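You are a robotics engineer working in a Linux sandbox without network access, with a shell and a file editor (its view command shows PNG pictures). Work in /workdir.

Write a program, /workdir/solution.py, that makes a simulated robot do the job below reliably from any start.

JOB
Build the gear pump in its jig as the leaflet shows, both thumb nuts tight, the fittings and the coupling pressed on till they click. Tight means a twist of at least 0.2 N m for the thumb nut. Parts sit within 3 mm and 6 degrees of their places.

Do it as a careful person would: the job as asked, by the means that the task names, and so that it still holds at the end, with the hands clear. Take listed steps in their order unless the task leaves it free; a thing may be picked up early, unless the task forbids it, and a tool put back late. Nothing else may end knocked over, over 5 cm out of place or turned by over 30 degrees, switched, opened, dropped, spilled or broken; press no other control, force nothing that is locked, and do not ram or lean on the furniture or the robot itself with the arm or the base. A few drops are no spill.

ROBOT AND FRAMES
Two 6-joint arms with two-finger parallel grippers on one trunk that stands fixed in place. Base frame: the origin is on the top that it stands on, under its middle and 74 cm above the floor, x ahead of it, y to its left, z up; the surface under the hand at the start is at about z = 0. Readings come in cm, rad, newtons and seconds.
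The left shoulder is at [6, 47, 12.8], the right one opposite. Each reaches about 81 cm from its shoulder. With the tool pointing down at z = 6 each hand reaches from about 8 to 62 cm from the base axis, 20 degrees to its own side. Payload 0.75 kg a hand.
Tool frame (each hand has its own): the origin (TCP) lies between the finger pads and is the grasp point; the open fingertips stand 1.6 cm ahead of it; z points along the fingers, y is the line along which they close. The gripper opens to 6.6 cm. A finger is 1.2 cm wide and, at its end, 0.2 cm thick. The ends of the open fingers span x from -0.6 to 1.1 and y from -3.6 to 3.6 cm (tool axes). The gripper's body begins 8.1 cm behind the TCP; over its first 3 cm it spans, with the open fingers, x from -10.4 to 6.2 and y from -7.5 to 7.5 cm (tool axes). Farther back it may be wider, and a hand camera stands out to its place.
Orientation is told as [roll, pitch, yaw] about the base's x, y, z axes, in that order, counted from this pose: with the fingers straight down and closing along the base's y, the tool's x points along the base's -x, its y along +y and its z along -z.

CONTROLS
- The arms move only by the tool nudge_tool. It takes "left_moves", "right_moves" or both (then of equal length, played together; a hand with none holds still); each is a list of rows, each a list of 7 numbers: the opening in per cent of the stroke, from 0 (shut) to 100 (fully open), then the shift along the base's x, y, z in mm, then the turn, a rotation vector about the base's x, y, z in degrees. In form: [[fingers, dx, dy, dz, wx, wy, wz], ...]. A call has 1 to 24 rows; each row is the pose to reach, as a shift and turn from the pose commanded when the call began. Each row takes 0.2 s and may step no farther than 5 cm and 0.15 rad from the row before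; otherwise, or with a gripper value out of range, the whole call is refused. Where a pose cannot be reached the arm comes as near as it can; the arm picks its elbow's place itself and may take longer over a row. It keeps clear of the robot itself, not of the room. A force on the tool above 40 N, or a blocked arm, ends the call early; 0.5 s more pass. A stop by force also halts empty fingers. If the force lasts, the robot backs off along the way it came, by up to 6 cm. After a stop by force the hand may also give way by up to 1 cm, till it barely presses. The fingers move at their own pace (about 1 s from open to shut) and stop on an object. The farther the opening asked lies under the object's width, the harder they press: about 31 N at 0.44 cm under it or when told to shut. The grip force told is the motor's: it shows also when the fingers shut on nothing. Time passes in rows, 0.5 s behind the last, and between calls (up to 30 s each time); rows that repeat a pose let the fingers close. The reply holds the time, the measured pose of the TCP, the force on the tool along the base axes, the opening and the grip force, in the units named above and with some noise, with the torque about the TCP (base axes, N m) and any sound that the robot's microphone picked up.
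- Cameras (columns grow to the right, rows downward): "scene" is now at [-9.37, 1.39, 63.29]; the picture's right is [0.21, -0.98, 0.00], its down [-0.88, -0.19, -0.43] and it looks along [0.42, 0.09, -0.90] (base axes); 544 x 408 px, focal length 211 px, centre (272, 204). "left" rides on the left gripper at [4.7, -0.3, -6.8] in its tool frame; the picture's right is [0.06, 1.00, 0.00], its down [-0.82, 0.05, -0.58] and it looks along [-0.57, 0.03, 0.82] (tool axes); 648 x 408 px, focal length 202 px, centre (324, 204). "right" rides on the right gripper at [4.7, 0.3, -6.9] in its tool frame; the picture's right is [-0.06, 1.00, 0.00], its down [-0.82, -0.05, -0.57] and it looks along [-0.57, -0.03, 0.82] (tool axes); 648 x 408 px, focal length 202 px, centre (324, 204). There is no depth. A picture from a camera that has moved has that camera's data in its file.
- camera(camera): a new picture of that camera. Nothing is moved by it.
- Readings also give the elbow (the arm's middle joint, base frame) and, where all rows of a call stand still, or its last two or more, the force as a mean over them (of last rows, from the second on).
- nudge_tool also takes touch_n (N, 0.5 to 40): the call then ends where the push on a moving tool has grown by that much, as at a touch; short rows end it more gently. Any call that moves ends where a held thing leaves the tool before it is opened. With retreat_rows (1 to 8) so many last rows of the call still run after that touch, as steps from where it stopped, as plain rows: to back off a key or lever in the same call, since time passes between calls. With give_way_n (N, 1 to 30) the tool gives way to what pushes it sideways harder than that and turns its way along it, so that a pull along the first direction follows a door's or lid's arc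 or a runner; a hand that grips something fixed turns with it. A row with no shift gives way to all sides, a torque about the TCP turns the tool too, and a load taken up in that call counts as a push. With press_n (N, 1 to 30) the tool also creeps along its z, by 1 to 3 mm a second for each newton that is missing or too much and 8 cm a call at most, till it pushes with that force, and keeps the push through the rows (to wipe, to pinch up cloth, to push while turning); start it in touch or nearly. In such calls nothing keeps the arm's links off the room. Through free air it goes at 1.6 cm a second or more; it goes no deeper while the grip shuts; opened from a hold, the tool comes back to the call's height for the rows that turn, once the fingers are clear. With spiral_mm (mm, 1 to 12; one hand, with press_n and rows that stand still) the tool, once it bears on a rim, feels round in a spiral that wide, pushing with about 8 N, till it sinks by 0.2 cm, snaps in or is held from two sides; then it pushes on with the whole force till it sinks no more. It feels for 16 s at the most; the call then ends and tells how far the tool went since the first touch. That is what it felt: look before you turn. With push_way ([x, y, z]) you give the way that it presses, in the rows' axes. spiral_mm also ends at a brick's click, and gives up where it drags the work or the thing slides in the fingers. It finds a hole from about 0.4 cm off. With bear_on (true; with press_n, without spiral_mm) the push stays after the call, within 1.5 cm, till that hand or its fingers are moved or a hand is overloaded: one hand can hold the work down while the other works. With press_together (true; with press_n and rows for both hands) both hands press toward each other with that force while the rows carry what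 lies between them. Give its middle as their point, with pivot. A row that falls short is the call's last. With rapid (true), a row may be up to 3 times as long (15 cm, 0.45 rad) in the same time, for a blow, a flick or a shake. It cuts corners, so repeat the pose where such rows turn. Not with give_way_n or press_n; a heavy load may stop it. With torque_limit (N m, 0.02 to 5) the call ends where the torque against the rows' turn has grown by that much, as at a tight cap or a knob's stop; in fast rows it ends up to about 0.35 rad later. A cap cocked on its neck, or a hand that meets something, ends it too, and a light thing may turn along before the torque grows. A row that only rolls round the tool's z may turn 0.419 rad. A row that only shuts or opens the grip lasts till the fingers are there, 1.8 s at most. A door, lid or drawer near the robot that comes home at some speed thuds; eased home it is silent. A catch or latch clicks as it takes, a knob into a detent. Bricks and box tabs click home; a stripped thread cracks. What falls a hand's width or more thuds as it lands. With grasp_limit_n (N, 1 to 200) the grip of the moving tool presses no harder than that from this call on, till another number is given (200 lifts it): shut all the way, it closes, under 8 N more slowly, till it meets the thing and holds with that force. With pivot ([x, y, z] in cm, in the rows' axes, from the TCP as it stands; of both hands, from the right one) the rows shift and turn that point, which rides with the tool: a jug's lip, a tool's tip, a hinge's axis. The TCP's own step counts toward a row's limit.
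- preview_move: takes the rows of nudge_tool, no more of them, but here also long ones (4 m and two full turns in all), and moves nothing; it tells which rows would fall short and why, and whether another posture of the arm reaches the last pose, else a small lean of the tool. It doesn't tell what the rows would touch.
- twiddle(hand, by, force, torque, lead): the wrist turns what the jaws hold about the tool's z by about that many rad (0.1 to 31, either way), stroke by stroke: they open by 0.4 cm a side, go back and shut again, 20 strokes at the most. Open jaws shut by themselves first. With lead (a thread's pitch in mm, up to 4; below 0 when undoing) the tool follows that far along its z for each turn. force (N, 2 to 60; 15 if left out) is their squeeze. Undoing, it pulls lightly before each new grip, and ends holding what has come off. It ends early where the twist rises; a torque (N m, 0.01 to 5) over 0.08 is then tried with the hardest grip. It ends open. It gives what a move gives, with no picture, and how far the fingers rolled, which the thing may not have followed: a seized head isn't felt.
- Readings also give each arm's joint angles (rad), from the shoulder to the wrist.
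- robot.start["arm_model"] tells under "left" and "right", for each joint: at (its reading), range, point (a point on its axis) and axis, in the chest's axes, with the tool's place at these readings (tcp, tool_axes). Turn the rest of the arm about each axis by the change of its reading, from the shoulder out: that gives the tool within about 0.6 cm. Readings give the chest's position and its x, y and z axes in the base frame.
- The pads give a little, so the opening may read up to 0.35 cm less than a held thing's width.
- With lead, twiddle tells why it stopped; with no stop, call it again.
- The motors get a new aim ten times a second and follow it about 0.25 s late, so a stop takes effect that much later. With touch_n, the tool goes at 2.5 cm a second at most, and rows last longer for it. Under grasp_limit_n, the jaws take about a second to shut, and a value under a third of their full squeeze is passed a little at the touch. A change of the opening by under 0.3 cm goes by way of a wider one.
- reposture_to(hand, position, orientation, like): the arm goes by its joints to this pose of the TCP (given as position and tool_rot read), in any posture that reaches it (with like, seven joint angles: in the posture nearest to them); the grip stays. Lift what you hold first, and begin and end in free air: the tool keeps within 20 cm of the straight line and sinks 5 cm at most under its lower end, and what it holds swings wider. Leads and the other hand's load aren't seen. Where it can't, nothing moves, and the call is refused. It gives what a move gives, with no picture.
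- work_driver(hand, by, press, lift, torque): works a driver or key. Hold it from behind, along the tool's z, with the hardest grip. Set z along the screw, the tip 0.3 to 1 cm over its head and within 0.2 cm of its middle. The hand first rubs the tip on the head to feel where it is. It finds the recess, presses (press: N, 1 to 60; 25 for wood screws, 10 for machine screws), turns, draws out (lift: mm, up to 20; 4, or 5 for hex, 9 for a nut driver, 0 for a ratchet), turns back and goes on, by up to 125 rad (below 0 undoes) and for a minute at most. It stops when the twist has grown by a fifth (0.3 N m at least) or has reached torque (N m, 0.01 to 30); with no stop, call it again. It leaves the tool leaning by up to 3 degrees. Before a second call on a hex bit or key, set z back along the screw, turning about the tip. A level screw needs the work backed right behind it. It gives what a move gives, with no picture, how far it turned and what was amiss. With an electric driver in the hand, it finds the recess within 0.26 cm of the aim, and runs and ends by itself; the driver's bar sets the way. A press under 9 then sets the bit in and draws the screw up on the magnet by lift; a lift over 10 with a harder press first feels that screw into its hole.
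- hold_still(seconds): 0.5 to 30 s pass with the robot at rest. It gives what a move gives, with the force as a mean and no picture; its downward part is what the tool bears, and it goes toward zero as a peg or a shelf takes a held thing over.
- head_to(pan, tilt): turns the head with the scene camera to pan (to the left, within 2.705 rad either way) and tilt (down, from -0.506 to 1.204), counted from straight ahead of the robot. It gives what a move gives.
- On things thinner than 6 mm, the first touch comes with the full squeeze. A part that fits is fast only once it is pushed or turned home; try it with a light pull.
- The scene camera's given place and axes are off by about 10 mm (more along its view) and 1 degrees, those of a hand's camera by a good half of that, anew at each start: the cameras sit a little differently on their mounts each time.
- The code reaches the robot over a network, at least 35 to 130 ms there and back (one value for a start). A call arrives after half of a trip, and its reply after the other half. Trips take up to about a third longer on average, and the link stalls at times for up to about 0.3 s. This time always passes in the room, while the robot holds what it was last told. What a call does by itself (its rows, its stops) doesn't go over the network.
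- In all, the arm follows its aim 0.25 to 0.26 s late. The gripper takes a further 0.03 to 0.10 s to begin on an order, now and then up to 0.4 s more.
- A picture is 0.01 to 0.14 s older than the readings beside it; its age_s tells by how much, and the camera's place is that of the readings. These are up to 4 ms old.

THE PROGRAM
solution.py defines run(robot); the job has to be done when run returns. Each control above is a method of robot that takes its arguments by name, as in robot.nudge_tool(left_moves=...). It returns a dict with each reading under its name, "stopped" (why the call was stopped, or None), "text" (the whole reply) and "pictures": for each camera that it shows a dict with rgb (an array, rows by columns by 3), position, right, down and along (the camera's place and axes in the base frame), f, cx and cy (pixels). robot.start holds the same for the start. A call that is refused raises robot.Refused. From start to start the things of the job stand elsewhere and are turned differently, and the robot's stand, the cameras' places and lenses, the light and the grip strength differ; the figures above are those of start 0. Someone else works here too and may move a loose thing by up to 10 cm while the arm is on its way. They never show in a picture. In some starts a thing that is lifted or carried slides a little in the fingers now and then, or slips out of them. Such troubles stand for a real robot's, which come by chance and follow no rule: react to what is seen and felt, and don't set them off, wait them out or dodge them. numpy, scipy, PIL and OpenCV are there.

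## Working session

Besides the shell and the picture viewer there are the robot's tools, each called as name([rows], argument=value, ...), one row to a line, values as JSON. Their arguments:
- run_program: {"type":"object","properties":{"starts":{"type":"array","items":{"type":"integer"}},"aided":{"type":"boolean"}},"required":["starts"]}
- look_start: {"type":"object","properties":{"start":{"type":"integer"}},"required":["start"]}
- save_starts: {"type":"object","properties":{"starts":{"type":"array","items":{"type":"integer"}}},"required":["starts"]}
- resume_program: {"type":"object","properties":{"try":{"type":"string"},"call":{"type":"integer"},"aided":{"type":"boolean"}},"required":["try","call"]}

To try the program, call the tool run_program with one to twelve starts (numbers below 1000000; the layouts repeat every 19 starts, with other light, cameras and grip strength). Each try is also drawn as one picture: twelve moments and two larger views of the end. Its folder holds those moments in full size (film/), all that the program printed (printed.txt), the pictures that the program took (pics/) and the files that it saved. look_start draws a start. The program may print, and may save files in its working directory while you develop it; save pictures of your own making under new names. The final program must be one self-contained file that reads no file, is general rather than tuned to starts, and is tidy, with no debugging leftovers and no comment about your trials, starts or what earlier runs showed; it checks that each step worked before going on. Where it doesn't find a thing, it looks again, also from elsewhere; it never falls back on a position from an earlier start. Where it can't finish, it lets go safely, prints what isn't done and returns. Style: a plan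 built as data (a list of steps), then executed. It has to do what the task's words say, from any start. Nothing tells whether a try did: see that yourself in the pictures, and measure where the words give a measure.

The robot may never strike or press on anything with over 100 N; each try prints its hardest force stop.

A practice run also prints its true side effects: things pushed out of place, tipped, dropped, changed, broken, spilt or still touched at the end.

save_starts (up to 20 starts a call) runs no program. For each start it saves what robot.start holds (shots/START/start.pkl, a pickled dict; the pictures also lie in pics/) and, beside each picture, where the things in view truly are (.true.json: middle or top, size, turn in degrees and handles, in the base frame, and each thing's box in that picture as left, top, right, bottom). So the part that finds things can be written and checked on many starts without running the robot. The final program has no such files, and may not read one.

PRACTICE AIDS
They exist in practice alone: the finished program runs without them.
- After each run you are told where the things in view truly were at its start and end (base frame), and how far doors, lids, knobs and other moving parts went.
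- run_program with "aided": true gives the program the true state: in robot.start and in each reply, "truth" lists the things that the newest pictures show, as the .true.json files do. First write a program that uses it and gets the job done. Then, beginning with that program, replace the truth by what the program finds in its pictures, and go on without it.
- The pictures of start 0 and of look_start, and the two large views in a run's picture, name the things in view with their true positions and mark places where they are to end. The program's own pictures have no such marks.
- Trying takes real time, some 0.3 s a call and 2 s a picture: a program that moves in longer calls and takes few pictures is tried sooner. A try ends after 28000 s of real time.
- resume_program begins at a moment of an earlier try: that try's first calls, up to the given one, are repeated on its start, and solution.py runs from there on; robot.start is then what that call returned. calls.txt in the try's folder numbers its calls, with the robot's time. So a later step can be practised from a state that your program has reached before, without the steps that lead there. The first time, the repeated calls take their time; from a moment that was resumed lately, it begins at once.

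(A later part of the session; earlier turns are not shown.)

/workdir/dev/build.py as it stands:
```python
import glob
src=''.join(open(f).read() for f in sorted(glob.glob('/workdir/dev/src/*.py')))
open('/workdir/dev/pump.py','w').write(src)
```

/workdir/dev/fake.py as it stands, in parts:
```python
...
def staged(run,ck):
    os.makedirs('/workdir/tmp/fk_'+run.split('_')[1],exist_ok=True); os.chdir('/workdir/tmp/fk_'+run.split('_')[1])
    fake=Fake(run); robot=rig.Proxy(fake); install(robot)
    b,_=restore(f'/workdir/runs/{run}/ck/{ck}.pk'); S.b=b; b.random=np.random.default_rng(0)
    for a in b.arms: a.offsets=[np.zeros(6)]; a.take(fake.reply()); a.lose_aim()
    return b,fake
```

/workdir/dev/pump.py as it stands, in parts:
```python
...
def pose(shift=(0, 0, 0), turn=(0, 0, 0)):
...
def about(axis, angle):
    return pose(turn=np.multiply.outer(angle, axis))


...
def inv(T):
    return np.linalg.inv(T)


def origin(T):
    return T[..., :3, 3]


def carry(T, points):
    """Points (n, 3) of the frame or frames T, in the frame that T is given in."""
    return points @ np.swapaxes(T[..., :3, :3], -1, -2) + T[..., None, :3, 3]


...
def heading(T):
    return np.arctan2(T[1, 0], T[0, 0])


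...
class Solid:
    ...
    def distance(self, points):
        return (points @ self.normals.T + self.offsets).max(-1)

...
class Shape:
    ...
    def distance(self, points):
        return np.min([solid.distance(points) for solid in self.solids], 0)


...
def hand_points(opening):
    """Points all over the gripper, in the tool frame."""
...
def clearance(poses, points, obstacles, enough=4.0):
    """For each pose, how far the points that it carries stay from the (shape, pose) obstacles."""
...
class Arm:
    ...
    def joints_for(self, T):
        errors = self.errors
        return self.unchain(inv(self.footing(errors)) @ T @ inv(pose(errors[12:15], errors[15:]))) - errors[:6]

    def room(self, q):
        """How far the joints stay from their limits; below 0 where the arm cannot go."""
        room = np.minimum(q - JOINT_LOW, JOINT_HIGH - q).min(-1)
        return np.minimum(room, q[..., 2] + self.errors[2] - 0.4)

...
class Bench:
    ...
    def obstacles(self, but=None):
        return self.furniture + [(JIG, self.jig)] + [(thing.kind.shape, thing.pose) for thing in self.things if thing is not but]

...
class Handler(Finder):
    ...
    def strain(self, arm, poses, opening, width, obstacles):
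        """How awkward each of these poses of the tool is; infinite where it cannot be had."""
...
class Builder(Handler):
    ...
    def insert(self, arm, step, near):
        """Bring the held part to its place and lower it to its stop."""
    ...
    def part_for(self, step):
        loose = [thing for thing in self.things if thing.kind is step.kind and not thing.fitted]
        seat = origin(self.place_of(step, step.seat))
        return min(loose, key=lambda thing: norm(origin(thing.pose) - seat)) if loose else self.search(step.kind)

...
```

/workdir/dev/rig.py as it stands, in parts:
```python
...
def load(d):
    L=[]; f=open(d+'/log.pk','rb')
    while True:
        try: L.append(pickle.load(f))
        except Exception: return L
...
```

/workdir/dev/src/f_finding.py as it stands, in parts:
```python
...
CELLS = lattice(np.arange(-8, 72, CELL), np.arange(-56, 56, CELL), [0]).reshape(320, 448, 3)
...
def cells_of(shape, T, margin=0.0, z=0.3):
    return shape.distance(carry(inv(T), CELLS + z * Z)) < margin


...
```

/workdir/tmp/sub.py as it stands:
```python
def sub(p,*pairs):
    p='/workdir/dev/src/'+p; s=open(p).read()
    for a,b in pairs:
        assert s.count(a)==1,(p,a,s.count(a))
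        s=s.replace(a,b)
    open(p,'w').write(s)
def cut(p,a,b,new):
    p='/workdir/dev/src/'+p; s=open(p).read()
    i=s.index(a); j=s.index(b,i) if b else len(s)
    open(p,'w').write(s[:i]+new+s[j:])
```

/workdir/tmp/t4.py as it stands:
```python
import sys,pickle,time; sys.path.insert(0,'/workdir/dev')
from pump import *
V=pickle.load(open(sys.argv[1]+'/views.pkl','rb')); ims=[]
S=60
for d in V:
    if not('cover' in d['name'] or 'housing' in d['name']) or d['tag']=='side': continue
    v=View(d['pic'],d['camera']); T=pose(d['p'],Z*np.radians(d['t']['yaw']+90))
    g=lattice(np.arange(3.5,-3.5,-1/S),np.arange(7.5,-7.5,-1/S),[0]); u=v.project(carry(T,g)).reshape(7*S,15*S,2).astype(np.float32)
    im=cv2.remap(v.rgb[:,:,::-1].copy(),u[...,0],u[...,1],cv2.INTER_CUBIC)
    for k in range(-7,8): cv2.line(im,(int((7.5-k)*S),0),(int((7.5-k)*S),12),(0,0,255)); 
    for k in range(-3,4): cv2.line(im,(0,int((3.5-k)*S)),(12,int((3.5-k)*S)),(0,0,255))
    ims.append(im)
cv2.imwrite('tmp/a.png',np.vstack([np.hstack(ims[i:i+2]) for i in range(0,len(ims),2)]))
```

```bash
cd /workdir; cat > tmp/t3.py <<'E'
import sys; sys.path.insert(0,'/workdir/dev')
from fake import *
b,fake=staged('024_start3',358)
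print([(k.name,origin(T),57*heading(T)) for k,T in b.scenery])
for t in b.things: print(t.kind.name,origin(t.pose))
kind=INLET; th=b.part_for(PLAN[12]); th.pose=pose(origin(th.pose)*[1,1,0])@about(Z,1.0)@kind.lying
for lean in (60,75,90,105,120):
    P=th.pose@kind.spins@pose(kind.grip*Z)@about(Y,np.radians(lean))@DOWN@pose(-kind.pinch)
    P=P[[np.argmin(P[:,2,2])]]
    for a in b.arms: print(lean,a.side,b.strain(a,P,3.1,1.3,b.obstacles(th)),a.room(a.joints_for(P)),[round(float(clearance(P,hand_points(3.1),[o])[0]),1) for o in b.obstacles(th)][:6])
E
python tmp/t3.py; python -c "
import json
for t in json.load(open('/workdir/shots/3/pics/000_scene.true.json'))['things']:
    if 'leaf' in t['name'] or 'cart' in t['name']: print(t)"
```

```text
[('leaflet', array([43. , -9.5,  0. ]), np.float64(3.9793506945470716)), ('carton', array([ 52. , -42.5,   0. ]), np.float64(171.11207986552407))]
shaft block [13.5 25.   0. ]
fitting block [ 16.  -23.5   0. ]
ribbed rest [12.  1.  0.]
thumb nut [ 38.   -15.75   0.  ]
thumb nut [ 41.   -23.25   0.  ]
coupling [ 25.5  -22.75   0.  ]
inlet fitting [41.    3.75  0.  ]
outlet fitting [  9.5 -23.5   0. ]
idler axle [26.36 -2.39  1.8 ]
dowel [27.92  3.04  1.8 ]
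dowel [27.97 -4.76  1.8 ]
drive gear [26.37  0.68  1.92]
idler gear [26.36 -2.39  3.  ]
housing [26.35 -0.87  3.  ]
cover [26.35 -0.87  4.5 ]
washer [26.31  4.53  5.7 ]
washer [26.38 -6.27  5.7 ]
bush [26.34  0.65  4.7 ]
60 left [453.17] [0.38] [4.0, 4.0, 4.0, -5.3, 4.0, 4.0]
60 right [inf] [-0.5] [4.0, 4.0, 4.0, -5.3, 4.0, 4.0]
75 left [281.59] [0.37] [4.0, 4.0, 4.0, -3.4, 4.0, 4.0]
75 right [inf] [-0.5] [4.0, 4.0, 4.0, -3.4, 4.0, 4.0]
90 left [136.25] [0.25] [4.0, 4.0, 4.0, -1.7, 4.0, 4.0]
90 right [inf] [-0.5] [4.0, 4.0, 4.0, -1.7, 4.0, 4.0]
105 left [63.29] [0.07] [4.0, 4.0, 4.0, -0.7, 4.0, 4.0]
105 right [inf] [-0.16] [4.0, 4.0, 4.0, -0.7, 4.0, 4.0]
120 left [inf] [-0.24] [4.0, 4.0, 4.0, -0.6, 4.0, 2.3]
120 right [inf] [-0.13] [4.0, 4.0, 4.0, -0.6, 4.0, 2.3]
{'name': 'pump leaflet', 'centre': [55.4, -9.8, 13.3], 'size': [42.0, 19.3, 26.5], 'yaw': -87.0, 'tilt': 0, 'foot_top_z': [0.0, 26.5], 'box': [207, 21, 368, 146]}
```

```bash
cd /workdir; PYTHONPATH=tmp python - <<'E'
from sub import *
sub('f_finding.py',('''    return shape.distance(carry(inv(T), CELLS + z * Z)) < margin''','''    return np.array([shape.distance(carry(inv(T), row + z * Z)) < margin for row in CELLS])'''))
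E
python dev/build.py; echo "
for x,y in zip(old,b.things): print(x.kind.name,origin(x.pose),origin(y.pose))" >> tmp/t4.py; python tmp/t4.py
```

```text
['88544', '41252']
21 ['196568', '149428']
['311368', '248792'] 11.283013343811035
56.859475903318
housing [35.5 19.   0. ] [35.5 20.   0. ]
cover [45.  16.5  0. ] [45.5 17.   0. ]
shaft block [25. 14.  0.] [25.5 14.   0. ]
fitting block [ 26. -29.   0.] [ 26.5 -28.5   0. ]
ribbed rest [ 25. -10.   0.] [ 25.5 -10.    0. ]
thumb nut [ 13.25 -35.     0.  ] [ 13.5 -35.    0. ]
thumb nut [49.5 -6.   0. ] [49.75 -5.25  0.  ]
coupling [ 34.5  -44.25   0.  ] [ 34.75 -43.5    0.  ]
idler gear [24.75  0.5   0.  ] [25.    0.75  0.  ]
bush [ 30.   -12.75   0.  ] [ 30.25 -12.5    0.  ]
inlet fitting [19. -3.  0.] [19.5 -2.5  0. ]
outlet fitting [ 32.   -40.25   0.  ] [ 32.25 -40.     0.  ]
drive gear [-4.25  6.25  0.  ] [ 47.75 -16.75   0.  ]
idler axle [27.5  30.25  0.  ] [27.5 30.5  0. ]
dowel [24.75 16.25  0.5 ] [23.75 20.5   0.5 ]
dowel [23.75 20.25  0.5 ] [24.75 16.75  0.5 ]
washer [24.91 -7.4   1.2 ] [25.59 -7.4   1.2 ]
washer [ 25.09 -12.6    1.2 ] [ 25.41 -12.6    1.2 ]
```

run_program(starts=[0,4,6,8,10,11,12,15,17,18], aided=true)

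```text
start 0: the program ran to its end; ended at 1035 s after 395 calls; force stops 0; side effects: none; picture: runs/026_start0/film.png
truly, at the start (base frame, cm): idler axle middle [21.0, 7.7, 1.4], turned -87.0 degrees; drive gear middle [36.7, 4.3, 3.1], turned -93.0 degrees; idler gear middle [2.2, -13.2, 0.7], turned -126.0 degrees; gear housing middle [23.9, 28.2, 0.8], turned -60.0 degrees; pump cover middle [39.7, 25.8, 0.6], turned 114.0 degrees; flanged bush middle [35.5, -23.6, 1.0], turned 72.0 degrees; inlet fitting middle [31.4, -1.4, 2.4], turned 0.0 degrees; thumb nut middle [11.1, -29.9, 1.2], turned -27.0 degrees; thumb nut middle [35.5, -8.7, 1.2], turned -40.0 degrees; drive coupling middle [36.1, -1.5, 1.5], turned 149.0 degrees; pump leaflet middle [51.9, -5.9, 13.3], turned -88.0 degrees; pump base middle [26.5, 4.0, 3.8], turned -90.0 degrees; fitting block middle [16.0, -18.5, 0.9], turned -90.0 degrees; ribbed rest middle [12.2, -4.9, 0.6], turned -115.0 degrees; shaft block middle [8.4, 22.1, 0.9], turned -120.0 degrees; pump carton middle [55.5, -41.0, 5.5], turned -95.0 degrees
truly, at the end (base frame, cm): dowel middle [11.7, 27.8, 2.3], turned -120.0 degrees; idler axle middle [21.0, 7.7, 1.4], turned -87.0 degrees; drive gear middle [36.7, 4.3, 3.1], turned -93.0 degrees; idler gear middle [2.2, -13.2, 0.7], turned -126.0 degrees; gear housing middle [23.9, 28.2, 0.8], turned -60.0 degrees; pump cover middle [39.7, 25.8, 0.6], turned 114.0 degrees; flanged bush middle [35.5, -23.6, 1.0], turned 72.0 degrees; outlet fitting middle [13.7, 6.9, 1.6], turned -160.0 degrees; thumb nut middle [11.1, -29.9, 1.2], turned -27.0 degrees; thumb nut middle [35.5, -8.7, 1.2], turned -40.0 degrees; drive coupling middle [36.1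, -1.5, 1.5], turned 149.0 degrees; pump carton middle [55.5, -41.0, 5.5], turned -95.0 degrees; fitting block middle [16.0, -18.5, 0.9], turned -90.0 degrees; shaft block middle [8.4, 22.1, 0.9], turned -120.0 degrees
Fitting the idler axle: the idler axle is not where it was.
Fitting the idler axle: the idler axle was missed by the fingers.
Fitting the idler axle: the idler axle was missed by the fingers.
Fitting the idler axle: the idler axle was missed by the fingers.
Fitting the idler axle: the idler axle was missed by the fingers.
Fitting the idler axle: the idler axle was missed by the fingers.
Fitting the idler axle: the idler axle was missed by the fingers.
Fitting the idler axle: the idler axle was missed by the fingers.
Fitting the idler axle: the idler axle was missed by the fingers.
Fitting the idler axle: the idler axle was missed by the fingers.
Stopped: the idler axle could not be fitted. Not fitted: idler axle, dowel, dowel, drive gear, idler gear, housing, cover, washer, washer, bush, thumb nut, thumb nut, inlet fitting, outlet fitting, coupling.

start 4: the program ran to its end; ended at 1452 s after 743 calls; force stops 0; side effects: none; picture: runs/026_start4/film.png
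truly, at the start (base frame, cm): idler axle middle [45.0, -3.3, 1.9], turned 16.0 degrees; drive gear middle [30.1, -5.7, 3.1], turned -9.0 degrees; idler gear middle [15.1, -13.2, 0.7], turned -171.0 degrees; gear housing middle [31.3, 17.1, 0.8], turned -106.0 degrees; pump cover middle [54.3, 24.7, 0.6], turned 17.0 degrees; flanged bush middle [24.9, 3.0, 1.0], turned 44.0 degrees; small washer middle [21.9, -9.6, 1.4], turned -101.0 degrees; inlet fitting middle [48.5, -34.5, 1.6], turned -124.0 degrees; outlet fitting middle [39.8, -27.6, 1.6], turned -29.0 degrees; thumb nut middle [32.6, -21.6, 1.2], turned 59.0 degrees; thumb nut middle [48.6, 0.6, 1.2], turned -98.0 degrees; drive coupling middle [45.1, -12.2, 1.5], turned -151.0 degrees; pump base middle [36.5, -6.0, 3.8], turned -90.0 degrees; ribbed rest middle [21.4, -12.1, 0.6], turned -101.0 degrees; fitting block middle [26.0, -28.5, 0.9], turned -90.0 degrees; shaft block middle [14.0, 5.1, 0.9], turned -113.0 degrees
truly, at the end (base frame, cm): idler axle middle [36.6, -7.6, 3.7], turned 38.0 degrees; drive gear middle [36.6, -4.6, 5.0], turned 2.0 degrees; gear housing middle [36.6, -6.1, 3.8], turned -90.0 degrees; pump cover middle [36.6, -6.1, 5.1], turned -90.0 degrees; flanged bush middle [36.6, -4.6, 5.7], turned 28.0 degrees; inlet fitting middle [48.5, -34.5, 1.6], turned -124.0 degrees; outlet fitting middle [39.8, -27.6, 1.6], turned -29.0 degrees; thumb nut middle [32.6, -21.6, 1.2], turned 59.0 degrees; thumb nut middle [48.6, 0.6, 1.2], turned -98.0 degrees; drive coupling middle [45.1, -12.2, 1.5], turned -151.0 degrees; fitting block middle [26.0, -28.5, 0.9], turned -90.0 degrees; pump carton middle [65.5, -51.0, 5.5], turned -95.0 degrees; ribbed rest middle [21.3, -12.2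, 0.6], turned -101.0 degrees
Fitting the drive gear: the drive gear is not where it was.
Fitting the drive gear: the right arm was stopped on its way.
Fitting the drive gear: the left arm was stopped on its way.
Fitting the washer: row 3 steps farther than a row can; nothing moved.
Fitting the thumb nut: the thumb nut lies where no hand can take it.
Fitting the thumb nut: the thumb nut lies where no hand can take it.
Fitting the thumb nut: the thumb nut lies where no hand can take it.
Fitting the thumb nut: the thumb nut lies where no hand can take it.
Fitting the thumb nut: the thumb nut lies where no hand can take it.
Fitting the thumb nut: the thumb nut lies where no hand can take it.
Fitting the thumb nut: the thumb nut lies where no hand can take it.
Fitting the thumb nut: the thumb nut lies where no hand can take it.
Fitting the thumb nut: the thumb nut lies where no hand can take it.
Fitting the thumb nut: the thumb nut lies where no hand can take it.
Stopped: the thumb nut could not be fitted. Not fitted: thumb nut, thumb nut, inlet fitting, outlet fitting, coupling.

start 6: the program ran to its end; ended at 624 s after 189 calls; force stops 0; side effects: none; picture: runs/026_start6/film.png
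truly, at the start (base frame, cm): idler axle middle [43.6, 6.9, 1.9], turned 132.0 degrees; drive gear middle [11.5, 27.6, 3.1], turned -46.0 degrees; idler gear middle [49.5, 7.1, 0.7], turned -12.0 degrees; gear housing middle [26.3, 15.8, 0.8], turned -62.0 degrees; pump cover middle [45.3, 24.3, 0.6], turned -118.0 degrees; flanged bush middle [35.7, -22.9, 1.0], turned -143.0 degrees; small washer middle [21.4, -8.8, 1.4], turned -64.0 degrees; small washer middle [23.7, -13.5, 1.4], turned -64.0 degrees; inlet fitting middle [41.8, -30.1, 1.6], turned -107.0 degrees; outlet fitting middle [26.6, -2.9, 1.6], turned 11.0 degrees; thumb nut middle [43.6, -36.3, 1.2], turned 123.0 degrees; thumb nut middle [49.4, -21.6, 1.2], turned -65.0 degrees; drive coupling middle [49.0, -15.9, 1.5], turned -95.0 degrees; pump base middle [36.5, -6.0, 3.8], turned -90.0 degrees; ribbed rest middle [22.5, -11.2, 0.6], turned -64.0 degrees; shaft block middle [16.2, 14.7, 0.9], turned -88.0 degrees
truly, at the end (base frame, cm): dowel middle [16.0, 21.3, 2.3], turned -88.0 degrees; drive gear middle [11.5, 27.6, 3.1], turned -46.0 degrees; idler gear middle [49.5, 7.1, 0.7], turned -12.0 degrees; gear housing middle [26.3, 15.8, 0.8], turned -62.0 degrees; pump cover middle [45.3, 24.3, 0.6], turned -118.0 degrees; flanged bush middle [35.7, -22.9, 1.0], turned -143.0 degrees; small washer middle [21.4, -8.8, 1.4], turned -64.0 degrees; small washer middle [23.7, -13.5, 1.4], turned -64.0 degrees; inlet fitting middle [41.8, -30.1, 1.6], turned -107.0 degrees; thumb nut middle [43.6, -36.3, 1.2], turned 123.0 degrees; thumb nut middle [49.4, -21.6, 1.2], turned -65.0 degrees; drive coupling middle [49.0, -15.9, 1.5], turned -95.0 degrees; fitting block middle [26.0, -28.5,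 0.9], turned -90.0 degrees; pump carton middle [65.5, -51.0, 5.5], turned -95.0 degrees; shaft block middle [16.2, 14.7, 0.9], turned -88.0 degrees; ribbed rest middle [22.5, -11.2, 0.6], turned -64.0 degrees
Fitting the idler axle: the idler axle is not where it was.
Fitting the idler axle: the idler axle lies where no hand can take it.
Fitting the idler axle: the idler axle lies where no hand can take it.
Fitting the idler axle: the idler axle lies where no hand can take it.
Fitting the idler axle: the idler axle lies where no hand can take it.
Fitting the idler axle: the idler axle lies where no hand can take it.
Fitting the idler axle: the idler axle lies where no hand can take it.
Fitting the idler axle: the idler axle lies where no hand can take it.
Fitting the idler axle: the idler axle lies where no hand can take it.
Fitting the idler axle: the idler axle lies where no hand can take it.
Stopped: the idler axle could not be fitted. Not fitted: idler axle, dowel, dowel, drive gear, idler gear, housing, cover, washer, washer, bush, thumb nut, thumb nut, inlet fitting, outlet fitting, coupling.

start 8: the program ran to its end; ended at 577 s after 179 calls; force stops 0; side effects: none; picture: runs/026_start8/film.png
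truly, at the start (base frame, cm): drive gear middle [8.2, 16.2, 3.1], turned -6.0 degrees; idler gear middle [35.9, 30.3, 0.7], turned 147.0 degrees; gear housing middle [34.4, 16.9, 0.8], turned -85.0 degrees; pump cover middle [42.9, 18.4, 0.6], turned -94.0 degrees; flanged bush middle [34.7, -39.7, 1.0], turned -73.0 degrees; inlet fitting middle [42.0, -19.3, 1.6], turned 39.0 degrees; outlet fitting middle [27.6, -18.1, 1.6], turned -145.0 degrees; thumb nut middle [26.3, 1.8, 1.2], turned 7.0 degrees; thumb nut middle [45.3, -31.2, 1.2], turned 61.0 degrees; drive coupling middle [15.3, -21.6, 1.5], turned -58.0 degrees; pump base middle [36.5, -6.0, 3.8], turned -90.0 degrees; ribbed rest middle [23.7, -10.5, 0.6], turned -89.0 degrees; pump leaflet middle [62.7, -8.5, 13.3], turned -84.0 degrees; shaft block middle [25.2, 20.4, 0.9], turned -81.0 degrees; fitting block middle [26.0, -28.5, 0.9], turned -90.0 degrees
truly, at the end (base frame, cm): dowel middle [24.2, 26.9, 2.3], turned -81.0 degrees; dowel middle [24.8, 22.9, 2.3], turned -81.0 degrees; idler axle middle [12.6, 2.5, 1.9], turned 174.0 degrees; drive gear middle [8.2, 16.2, 3.1], turned -6.0 degrees; idler gear middle [35.9, 30.3, 0.7], turned 147.0 degrees; gear housing middle [34.4, 16.9, 0.8], turned -85.0 degrees; pump cover middle [42.9, 18.4, 0.6], turned -94.0 degrees; flanged bush middle [34.7, -39.7, 1.0], turned -73.0 degrees; outlet fitting middle [27.6, -18.1, 1.6], turned -145.0 degrees; thumb nut middle [26.3, 1.8, 1.2], turned 7.0 degrees; thumb nut middle [45.3, -31.2, 1.2], turned 61.0 degrees; drive coupling middle [15.3, -21.6, 1.5], turned -58.0 degrees; fitting block middle [26.0, -28.5, 0.9], turned -90.0 degrees; shaft block middle [25.2, 20.4, 0.9], turned -81.0 degrees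; pump carton middle [65.6, -51.0, 5.5], turned -95.0 degrees; ribbed rest middle [23.7, -10.5, 0.6], turned -89.0 degrees
Fitting the idler axle: the idler axle lies where no hand can take it.
Fitting the idler axle: the idler axle lies where no hand can take it.
Fitting the idler axle: the idler axle lies where no hand can take it.
Fitting the idler axle: the idler axle lies where no hand can take it.
Fitting the idler axle: the idler axle lies where no hand can take it.
Fitting the idler axle: the idler axle lies where no hand can take it.
Fitting the idler axle: the idler axle lies where no hand can take it.
Fitting the idler axle: the idler axle lies where no hand can take it.
Fitting the idler axle: the idler axle lies where no hand can take it.
Fitting the idler axle: the idler axle lies where no hand can take it.
Stopped: the idler axle could not be fitted. Not fitted: idler axle, dowel, dowel, drive gear, idler gear, housing, cover, washer, washer, bush, thumb nut, thumb nut, inlet fitting, outlet fitting, coupling.

start 10: the program ran to its end; ended at 1524 s after 971 calls; force stops 0; side effects: none; picture: runs/026_start10/film.png
truly, at the start (base frame, cm): idler axle middle [16.6, 5.3, 1.9], turned -93.0 degrees; drive gear middle [39.9, -4.6, 3.1], turned 125.0 degrees; idler gear middle [8.5, 1.9, 0.7], turned 117.0 degrees; gear housing middle [25.3, 15.1, 0.8], turned 87.0 degrees; pump cover middle [36.8, 14.4, 0.6], turned 92.0 degrees; flanged bush middle [28.9, -25.5, 1.0], turned -28.0 degrees; small washer middle [14.7, -6.3, 1.4], turned -96.0 degrees; small washer middle [14.2, -11.5, 1.4], turned -96.0 degrees; inlet fitting middle [23.5, 4.1, 2.4], turned -33.0 degrees; outlet fitting middle [32.3, -9.3, 1.6], turned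 -90.0 degrees; thumb nut middle [8.1, -26.6, 1.2], turned -158.0 degrees; thumb nut middle [0.8, -32.4, 1.2], turned 57.0 degrees; drive coupling middle [23.0, -32.6, 1.5], turned 158.0 degrees; pump base middle [26.5, -6.0, 3.8], turned -90.0 degrees; pump leaflet middle [55.4, -6.8, 13.3], turned -87.0 degrees; ribbed rest middle [14.5, -8.9, 0.6], turned -96.0 degrees
truly, at the end (base frame, cm): dowel middle [28.2, -2.1, 3.6], turned -80.0 degrees; drive gear middle [26.5, -4.4, 5.0], turned 1.0 degrees; gear housing middle [26.6, -6.0, 3.8], turned -91.0 degrees; pump cover middle [26.5, -6.0, 5.1], turned -90.0 degrees; flanged bush middle [26.6, -4.4, 5.7], turned 6.0 degrees; small washer middle [26.5, -0.5, 5.8], turned -152.0 degrees; small washer middle [26.4, -11.3, 5.8], turned -33.0 degrees; inlet fitting middle [24.7, -6.0, 6.4], turned -104.0 degrees; outlet fitting middle [28.3, -6.0, 6.4], turned 46.0 degrees; thumb nut middle [26.5, -0.6, 7.2], turned 25.0 degrees; thumb nut middle [26.5, -11.4, 7.2], turned -126.0 degrees; drive coupling middle [26.6, -4.4, 8.4], turned -158.0 degrees; pump carton middle [55.5, -51.0, 5.5], turned -95.0 degrees; fitting block middle [16.0, -28.5, 0.9], turned -90.0 degrees; shaft block middle [15.6, 23.7, 0.9], turned -95.0 degrees
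Fitting the idler axle: the idler axle does not go in.
Fitting the idler axle: the idler axle was missed by the fingers.
Fitting the idler axle: the idler axle does not go in.
Fitting the idler axle: the idler axle is not where it was.
Fitting the idler axle: the idler axle is not where it was.
Fitting the thumb nut: the thumb nut is not where it was.
The pump is built.

start 11: the program ran to its end; ended at 918 s after 470 calls; force stops 0; side effects: none; picture: runs/026_start11/film.png
truly, at the start (base frame, cm): dowel middle [23.4, 20.9, 2.3], turned -85.0 degrees; dowel middle [23.7, 16.9, 2.3], turned -85.0 degrees; idler axle middle [23.7, 31.2, 1.9], turned 77.0 degrees; drive gear middle [14.7, 17.3, 3.1], turned 17.0 degrees; idler gear middle [26.8, 1.4, 0.7], turned -51.0 degrees; gear housing middle [37.9, 33.5, 0.8], turned -123.0 degrees; pump cover middle [48.5, 1.3, 0.6], turned 101.0 degrees; flanged bush middle [19.3, 1.6, 1.0], turned -15.0 degrees; small washer middle [26.8, -8.0, 1.4], turned -81.0 degrees; small washer middle [27.6, -13.2, 1.4], turned -81.0 degrees; inlet fitting middle [48.3, -25.4, 1.6], turned 135.0 degrees; outlet fitting middle [36.3, -23.2, 1.6], turned 47.0 degrees; thumb nut middle [42.7, -17.1, 1.2], turned -31.0 degrees; thumb nut middle [50.5, -13.7, 1.2], turned 127.0 degrees; drive coupling middle [35.6, -37.8, 1.5], turned -19.0 degrees; pump base middle [36.5, -6.0, 3.8], turned -90.0 degrees
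truly, at the end (base frame, cm): gear housing middle [36.6, -5.9, 3.8], turned -90.0 degrees; pump cover middle [36.6, -5.9, 5.1], turned -90.0 degrees; flanged bush middle [36.6, -4.4, 5.7], turned -20.0 degrees; small washer middle [36.5, -0.6, 5.9], turned 118.0 degrees; small washer middle [36.6, -11.4, 5.9], turned -59.0 degrees; inlet fitting middle [48.3, -25.4, 1.6], turned 135.0 degrees; outlet fitting middle [36.3, -23.2, 1.6], turned 47.0 degrees; thumb nut middle [42.7, -17.1, 1.2], turned -31.0 degrees; thumb nut middle [50.5, -13.7, 1.2], turned 127.0 degrees; drive coupling middle [35.6, -37.8, 1.5], turned -19.0 degrees; fitting block middle [26.0, -28.5, 0.9], turned -90.0 degrees; pump carton middle [65.5, -51.0, 5.5], turned -95.0 degrees; shaft block middle [23.8, 14.6, 0.9], turned -85.0 degrees; ribbed rest middle [27.1, -10.7, 0.6], turned -81.0 degrees
Fitting the thumb nut: the thumb nut lies where no hand can take it.
Fitting the thumb nut: the thumb nut lies where no hand can take it.
Fitting the thumb nut: the thumb nut lies where no hand can take it.
Fitting the thumb nut: the thumb nut lies where no hand can take it.
Fitting the thumb nut: the thumb nut lies where no hand can take it.
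Fitting the thumb nut: the thumb nut lies where no hand can take it.
Fitting the thumb nut: the thumb nut lies where no hand can take it.
Fitting the thumb nut: the thumb nut lies where no hand can take it.
Fitting the thumb nut: the thumb nut lies where no hand can take it.
Fitting the thumb nut: the thumb nut lies where no hand can take it.
Stopped: the thumb nut could not be fitted. Not fitted: thumb nut, thumb nut, inlet fitting, outlet fitting, coupling.

start 12: the program ran to its end; ended at 1038 s after 538 calls; force stops 0; side effects: none; picture: runs/026_start12/film.png
truly, at the start (base frame, cm): dowel middle [26.0, 25.1, 2.3], turned -90.0 degrees; dowel middle [26.0, 21.1, 2.3], turned -90.0 degrees; idler axle middle [24.5, -5.7, 1.9], turned -148.0 degrees; drive gear middle [31.8, 16.7, 3.1], turned 153.0 degrees; idler gear middle [49.1, -4.7, 0.7], turned 47.0 degrees; gear housing middle [11.8, 10.0, 0.8], turned 29.0 degrees; pump cover middle [39.3, 21.7, 0.6], turned -87.0 degrees; flanged bush middle [36.1, 7.5, 1.0], turned 15.0 degrees; small washer middle [27.2, -12.5, 1.4], turned -91.0 degrees; small washer middle [27.1, -17.7, 1.4], turned -91.0 degrees; outlet fitting middle [25.1, 3.0, 1.6], turned -18.0 degrees; thumb nut middle [47.7, -25.4, 1.2], turned 54.0 degrees; thumb nut middle [42.9, -15.6, 1.2], turned -132.0 degrees; drive coupling middle [33.9, -31.2, 1.5], turned 161.0 degrees; pump base middle [36.5, -6.0, 3.8], turned -90.0 degrees; ribbed rest middle [27.1, -15.1, 0.6], turned -91.0 degrees
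truly, at the end (base frame, cm): gear housing middle [36.5, -6.0, 3.8], turned -90.0 degrees; pump cover middle [36.6, -6.0, 5.1], turned -90.0 degrees; flanged bush middle [36.5, -4.5, 5.7], turned -1.0 degrees; small washer middle [36.6, -11.4, 5.9], turned 122.0 degrees; inlet fitting middle [16.6, -15.8, 1.6], turned -93.0 degrees; outlet fitting middle [25.1, 3.0, 1.6], turned -18.0 degrees; thumb nut middle [47.7, -25.4, 1.2], turned 54.0 degrees; thumb nut middle [42.9, -15.6, 1.2], turned -132.0 degrees; drive coupling middle [33.9, -31.2, 1.5], turned 161.0 degrees; fitting block middle [26.0, -28.5, 0.9], turned -90.0 degrees; shaft block middle [25.9, 18.8, 0.9], turned -90.0 degrees; pump carton middle [65.5, -51.0, 5.5], turned -95.0 degrees; ribbed rest middle [27.1, -15.2, 0.6], turned -91.0 degrees
Fitting the washer: row 3 steps farther than a row can; nothing moved.
Fitting the thumb nut: the thumb nut lies where no hand can take it.
Fitting the thumb nut: the thumb nut lies where no hand can take it.
Fitting the thumb nut: the thumb nut lies where no hand can take it.
Fitting the thumb nut: the thumb nut lies where no hand can take it.
Fitting the thumb nut: the thumb nut lies where no hand can take it.
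Fitting the thumb nut: the thumb nut lies where no hand can take it.
Fitting the thumb nut: the thumb nut lies where no hand can take it.
Fitting the thumb nut: the thumb nut lies where no hand can take it.
Fitting the thumb nut: the thumb nut lies where no hand can take it.
Fitting the thumb nut: the thumb nut lies where no hand can take it.
Stopped: the thumb nut could not be fitted. Not fitted: thumb nut, thumb nut, inlet fitting, outlet fitting, coupling.

start 15: the program ran to its end; ended at 138 s after 57 calls; force stops 0; side effects: none; picture: runs/026_start15/film.png
truly, at the start (base frame, cm): dowel middle [27.4, 19.1, 2.3], turned -108.0 degrees; dowel middle [26.1, 15.4, 2.3], turned -108.0 degrees; idler axle middle [48.6, 6.2, 1.9], turned -175.0 degrees; drive gear middle [46.0, -1.0, 3.1], turned 109.0 degrees; idler gear middle [44.8, -7.8, 0.7], turned 141.0 degrees; gear housing middle [34.9, 18.9, 0.8], turned -87.0 degrees; pump cover middle [46.9, 25.0, 0.6], turned 170.0 degrees; flanged bush middle [32.3, -32.8, 1.0], turned -90.0 degrees; small washer middle [20.7, -7.6, 1.4], turned -106.0 degrees; small washer middle [19.2, -12.6, 1.4], turned -106.0 degrees; inlet fitting middle [48.3, -18.1, 1.6], turned 50.0 degrees; outlet fitting middle [9.7, -26.9, 1.6], turned 74.0 degrees; thumb nut middle [43.5, -20.2, 1.2], turned -174.0 degrees; thumb nut middle [13.0, -6.0, 1.2], turned 168.0 degrees; drive coupling middle [38.6, -34.1, 1.5], turned 162.0 degrees; shaft block middle [25.3, 12.9, 0.9], turned -108.0 degrees
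truly, at the end (base frame, cm): dowel middle [27.4, 19.1, 2.3], turned -108.0 degrees; dowel middle [26.1, 15.4, 2.3], turned -108.0 degrees; idler axle middle [48.6, 6.2, 1.9], turned -175.0 degrees; drive gear middle [46.0, -1.0, 3.1], turned 109.0 degrees; idler gear middle [44.8, -7.8, 0.7], turned 141.0 degrees; gear housing middle [34.9, 18.9, 0.8], turned -87.0 degrees; pump cover middle [46.9, 25.0, 0.6], turned 170.0 degrees; flanged bush middle [32.3, -32.8, 1.0], turned -90.0 degrees; small washer middle [20.7, -7.6, 1.4], turned -106.0 degrees; thumb nut middle [43.5, -20.2, 1.2], turned -174.0 degrees; thumb nut middle [13.0, -6.0, 1.2], turned 168.0 degrees; drive coupling middle [38.6, -34.1, 1.5], turned 162.0 degrees; fitting block middle [26.0, -28.5, 0.9], turned -90.0 degrees; pump carton middle [65.5, -51.0, 5.5], turned -95.0 degrees; shaft block middle [25.3, 12.9, 0.9], turned -108.0 degrees
Stopped: list index out of range. Not fitted: idler axle, dowel, dowel, drive gear, idler gear, housing, cover, washer, washer, bush, thumb nut, thumb nut, inlet fitting, outlet fitting, coupling.

start 17: the program ran to its end; ended at 1280 s after 687 calls; force stops 0; side effects: none; picture: runs/026_start17/film.png
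truly, at the start (base frame, cm): idler axle middle [29.0, -2.5, 1.9], turned -28.0 degrees; drive gear middle [18.7, -22.6, 3.1], turned -12.0 degrees; idler gear middle [39.3, -22.3, 0.7], turned -129.0 degrees; gear housing middle [36.5, 20.3, 0.8], turned 79.0 degrees; pump cover middle [47.4, 13.5, 0.6], turned 74.0 degrees; flanged bush middle [27.3, -40.3, 1.0], turned -73.0 degrees; small washer middle [23.7, -7.2, 1.4], turned -90.0 degrees; small washer middle [23.7, -12.4, 1.4], turned -90.0 degrees; inlet fitting middle [45.2, -1.1, 1.6], turned 70.0 degrees; outlet fitting middle [37.7, -36.4, 1.6], turned 151.0 degrees; thumb nut middle [49.3, 2.7, 1.2], turned 165.0 degrees; thumb nut middle [49.5, -17.5, 1.2], turned -114.0 degrees; drive coupling middle [33.0, -21.7, 1.5], turned 100.0 degrees; pump base middle [36.5, -6.0, 3.8], turned -90.0 degrees; shaft block middle [16.3, 5.9, 0.9], turned -65.0 degrees; ribbed rest middle [23.7, -9.8, 0.6], turned -90.0 degrees
truly, at the end (base frame, cm): drive gear middle [36.5, -4.4, 5.0], turned -30.0 degrees; gear housing middle [36.6, -5.9, 3.8], turned -89.0 degrees; pump cover middle [36.6, -5.9, 5.1], turned -89.0 degrees; flanged bush middle [36.5, -4.4, 5.7], turned -29.0 degrees; small washer middle [36.4, -0.5, 5.9], turned 119.0 degrees; small washer middle [36.5, -11.3, 5.9], turned -37.0 degrees; inlet fitting middle [45.2, -1.1, 1.6], turned 70.0 degrees; outlet fitting middle [37.7, -36.4, 1.6], turned 151.0 degrees; thumb nut middle [49.3, 2.7, 1.2], turned 165.0 degrees; thumb nut middle [49.5, -17.5, 1.2], turned -114.0 degrees; drive coupling middle [33.0, -21.7, 1.5], turned 100.0 degrees; fitting block middle [26.0, -28.5, 0.9], turned -90.0 degrees; pump carton middle [65.5, -51.0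, 5.5], turned -95.0 degrees
Fitting the idler axle: the idler axle is not where it was.
Fitting the dowel: the dowel is not seen in its seat.
Fitting the dowel: the dowel does not go in.
Fitting the thumb nut: the thumb nut lies where no hand can take it.
Fitting the thumb nut: the thumb nut lies where no hand can take it.
Fitting the thumb nut: the thumb nut lies where no hand can take it.
Fitting the thumb nut: the thumb nut lies where no hand can take it.
Fitting the thumb nut: the thumb nut lies where no hand can take it.
Fitting the thumb nut: the thumb nut lies where no hand can take it.
Fitting the thumb nut: the thumb nut lies where no hand can take it.
Fitting the thumb nut: the thumb nut lies where no hand can take it.
Fitting the thumb nut: the thumb nut lies where no hand can take it.
Fitting the thumb nut: the thumb nut lies where no hand can take it.
Stopped: the thumb nut could not be fitted. Not fitted: thumb nut, thumb nut, inlet fitting, outlet fitting, coupling.

start 18: the program ran to its end; ended at 763 s after 309 calls; force stops 0; side effects: none; picture: runs/026_start18/film.png
truly, at the start (base frame, cm): idler axle middle [17.3, 4.6, 1.9], turned -154.0 degrees; drive gear middle [46.8, 5.5, 3.1], turned 18.0 degrees; idler gear middle [46.8, -4.4, 0.7], turned -43.0 degrees; gear housing middle [37.9, 19.8, 0.8], turned -97.0 degrees; pump cover middle [46.5, 17.4, 0.6], turned -87.0 degrees; flanged bush middle [34.5, 7.7, 1.0], turned 89.0 degrees; small washer middle [22.8, 3.3, 1.4], turned -95.0 degrees; small washer middle [22.3, -1.9, 1.4], turned -95.0 degrees; inlet fitting middle [49.3, -33.0, 1.6], turned -165.0 degrees; outlet fitting middle [37.4, -36.6, 1.6], turned 80.0 degrees; thumb nut middle [18.3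, -18.9, 1.2], turned -143.0 degrees; thumb nut middle [44.2, -21.8, 1.2], turned -149.0 degrees; drive coupling middle [33.1, -30.3, 1.5], turned -92.0 degrees; pump base middle [36.5, -6.0, 3.8], turned -90.0 degrees; shaft block middle [18.0, 16.1, 0.9], turned -92.0 degrees; ribbed rest middle [22.5, 0.7, 0.6], turned -95.0 degrees
truly, at the end (base frame, cm): idler axle middle [17.3, 4.6, 1.9], turned -154.0 degrees; drive gear middle [46.8, 0.8, 2.5], turned 11.0 degrees; idler gear middle [46.8, -4.4, 0.7], turned -43.0 degrees; gear housing middle [37.9, 19.8, 0.8], turned -97.0 degrees; pump cover middle [46.5, 15.5, 0.6], turned -83.0 degrees; flanged bush middle [34.5, 7.7, 1.0], turned 89.0 degrees; small washer middle [22.8, 3.3, 1.4], turned -95.0 degrees; small washer middle [22.3, -1.9, 1.4], turned -95.0 degrees; inlet fitting middle [49.3, -33.0, 1.6], turned -165.0 degrees; outlet fitting middle [37.4, -36.6, 1.6], turned 80.0 degrees; thumb nut middle [18.3, -18.9, 1.2], turned -143.0 degrees; thumb nut middle [44.2, -21.8, 1.2], turned -149.0 degrees; drive coupling middle [33.1, -30.3, 1.5], turned -92.0 degrees; fitting block middle [26.0, -28.5, 0.9], turned -90.0 degrees; pump carton middle [65.5, -51.0, 5.5], turned -95.0 degrees; shaft block middle [18.0, 16.1, 0.9], turned -92.0 degrees
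Fitting the idler axle: the left arm was stopped on its way.
Fitting the idler axle: the left arm was stopped on its way.
Fitting the idler axle: the idler axle is not where it was.
Fitting the idler axle: the idler axle is not where it was.
Fitting the idler axle: the idler axle lies where no hand can take it.
Fitting the idler axle: the idler axle was missed by the fingers.
Fitting the idler axle: the idler axle was missed by the fingers.
Fitting the idler axle: the idler axle was missed by the fingers.
Fitting the idler axle: the idler axle was missed by the fingers.
Fitting the idler axle: the idler axle was missed by the fingers.
Stopped: the idler axle could not be fitted. Not fitted: idler axle, dowel, dowel, drive gear, idler gear, housing, cover, washer, washer, bush, thumb nut, thumb nut, inlet fitting, outlet fitting, coupling.
```

```bash
cd /workdir; sort -k2 -n tmp/memlog.txt | tail -1; for d in runs/026_*; do echo $d $(grep -E '^== ' $d/dbg.txt | tail -1) $(grep rss $d/dbg.txt); grep -E "TROUBLE|FATAL" $d/dbg.txt | cut -c1-150; done
```

```text
03:50:45 2247 1737 2.32
runs/026_start0 == c395 end t 1035 cpu 235 04:09 rss 343
TROUBLE c56 the idler axle is not where it was
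TROUBLE c173 the idler axle was missed by the fingers
TROUBLE c191 the idler axle was missed by the fingers
TROUBLE c213 the idler axle was missed by the fingers
TROUBLE c236 the idler axle was missed by the fingers
TROUBLE c275 the idler axle was missed by the fingers
TROUBLE c313 the idler axle was missed by the fingers
TROUBLE c353 the idler axle was missed by the fingers
TROUBLE c375 the idler axle was missed by the fingers
FATAL Traceback (most recent call last):
runs/026_start10 == c971 end t 1524 cpu 184 04:34 rss 297
TROUBLE c131 the idler axle does not go in
TROUBLE c153 the idler axle was missed by the fingers
TROUBLE c261 the idler axle does not go in
TROUBLE c276 the idler axle is not where it was
TROUBLE c313 the idler axle is not where it was
TROUBLE c686 the thumb nut is not where it was
runs/026_start11 == c470 end t 918 cpu 234 04:12 rss 298
TROUBLE c402 the thumb nut lies where no hand can take it
TROUBLE c408 the thumb nut lies where no hand can take it
TROUBLE c415 the thumb nut lies where no hand can take it
TROUBLE c423 the thumb nut lies where no hand can take it
TROUBLE c430 the thumb nut lies where no hand can take it
TROUBLE c437 the thumb nut lies where no hand can take it
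TROUBLE c445 the thumb nut lies where no hand can take it
TROUBLE c452 the thumb nut lies where no hand can take it
TROUBLE c460 the thumb nut lies where no hand can take it
FATAL Traceback (most recent call last):
runs/026_start12 == c538 end t 1038 cpu 252 04:14 rss 297
TROUBLE c344 row 3 steps farther than a row can; nothing moved
TROUBLE c470 the thumb nut lies where no hand can take it
TROUBLE c478 the thumb nut lies where no hand can take it
TROUBLE c484 the thumb nut lies where no hand can take it
TROUBLE c490 the thumb nut lies where no hand can take it
TROUBLE c498 the thumb nut lies where no hand can take it
TROUBLE c506 the thumb nut lies where no hand can take it
TROUBLE c514 the thumb nut lies where no hand can take it
TROUBLE c521 the thumb nut lies where no hand can take it
TROUBLE c529 the thumb nut lies where no hand can take it
FATAL Traceback (most recent call last):
runs/026_start15 == c57 end t 138 cpu 27 03:51 rss 296
FATAL Traceback (most recent call last):
runs/026_start17 == c687 end t 1279 cpu 284 04:17 rss 297
TROUBLE c56 the idler axle is not where it was
TROUBLE c187 the dowel is not seen in its seat
TROUBLE c308 the dowel does not go in
TROUBLE c616 the thumb nut lies where no hand can take it
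TROUBLE c623 the thumb nut lies where no hand can take it
TROUBLE c631 the thumb nut lies where no hand can take it
TROUBLE c639 the thumb nut lies where no hand can take it
TROUBLE c646 the thumb nut lies where no hand can take it
TROUBLE c653 the thumb nut lies where no hand can take it
TROUBLE c660 the thumb nut lies where no hand can take it
TROUBLE c668 the thumb nut lies where no hand can take it
TROUBLE c676 the thumb nut lies where no hand can take it
FATAL Traceback (most recent call last):
runs/026_start18 == c309 end t 763 cpu 184 04:04 rss 297
TROUBLE c54 the left arm was stopped on its way
TROUBLE c56 the left arm was stopped on its way
TROUBLE c60 the idler axle is not where it was
TROUBLE c115 the idler axle is not where it was
TROUBLE c123 the idler axle lies where no hand can take it
TROUBLE c190 the idler axle was missed by the fingers
TROUBLE c225 the idler axle was missed by the fingers
TROUBLE c247 the idler axle was missed by the fingers
TROUBLE c269 the idler axle was missed by the fingers
FATAL Traceback (most recent call last):
runs/026_start4 == c743 end t 1452 cpu 350 04:22 rss 336
TROUBLE c186 the drive gear is not where it was
TROUBLE c212 the right arm was stopped on its way
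TROUBLE c289 the left arm was stopped on its way
TROUBLE c605 row 3 steps farther than a row can; nothing moved
TROUBLE c673 the thumb nut lies where no hand can take it
TROUBLE c680 the thumb nut lies where no hand can take it
TROUBLE c687 the thumb nut lies where no hand can take it
TROUBLE c694 the thumb nut lies where no hand can take it
TROUBLE c701 the thumb nut lies where no hand can take it
TROUBLE c708 the thumb nut lies where no hand can take it
TROUBLE c716 the thumb nut lies where no hand can take it
TROUBLE c724 the thumb nut lies where no hand can take it
TROUBLE c733 the thumb nut lies where no hand can take it
FATAL Traceback (most recent call last):
runs/026_start6 == c189 end t 624 cpu 200 04:02 rss 297
TROUBLE c58 the idler axle is not where it was
TROUBLE c66 the idler axle lies where no hand can take it
TROUBLE c75 the idler axle lies where no hand can take it
TROUBLE c84 the idler axle lies where no hand can take it
TROUBLE c109 the idler axle lies where no hand can take it
TROUBLE c118 the idler axle lies where no hand can take it
TROUBLE c144 the idler axle lies where no hand can take it
TROUBLE c174 the idler axle lies where no hand can take it
TROUBLE c181 the idler axle lies where no hand can take it
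FATAL Traceback (most recent call last):
runs/026_start8 == c179 end t 577 cpu 187 04:01 rss 297
TROUBLE c51 the idler axle lies where no hand can take it
TROUBLE c59 the idler axle lies where no hand can take it
TROUBLE c84 the idler axle lies where no hand can take it
TROUBLE c92 the idler axle lies where no hand can take it
TROUBLE c119 the idler axle lies where no hand can take it
TROUBLE c127 the idler axle lies where no hand can take it
TROUBLE c137 the idler axle lies where no hand can take it
TROUBLE c144 the idler axle lies where no hand can take it
TROUBLE c169 the idler axle lies where no hand can take it
FATAL Traceback (most recent call last):
```

```bash
cd /workdir; wc -l dev/src/*.py dev/*.py; ls runs | tail -30; cat solution.py; pgrep -af memlog; free -m
```

```text
   237 dev/src/a_geometry.py
   254 dev/src/b_vision.py
   205 dev/src/c_parts.py
   220 dev/src/d_arm.py
   157 dev/src/e_bench.py
   277 dev/src/f_finding.py
   197 dev/src/g_handling.py
   250 dev/src/h_job.py
     3 dev/build.py
    51 dev/collect.py
    27 dev/ex.py
    35 dev/fake.py
   116 dev/harness.py
    30 dev/kin.py
  1797 dev/pump.py
    17 dev/replay.py
    34 dev/rig.py
    11 dev/sheet.py
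    46 dev/vis0.py
  3964 total
011_start16
012_start16
013_start16
014_start0
014_start16
014_start2
015_start16
016_start16
017_start16
018_start16
019_start16
020_start16
021_start16
022_start16
023_start16
024_start1
024_start2
024_start3
024_start5
025_start3
026_start0
026_start10
026_start11
026_start12
026_start15
026_start17
026_start18
026_start4
026_start6
026_start8
import sys; sys.path.insert(0,'/workdir/dev')
import harness
def run(robot): harness.main(robot)
               total        used        free      shared  buff/cache   available
Mem:            3984         244        3835          13          57        3740
Swap:              0           0           0
```

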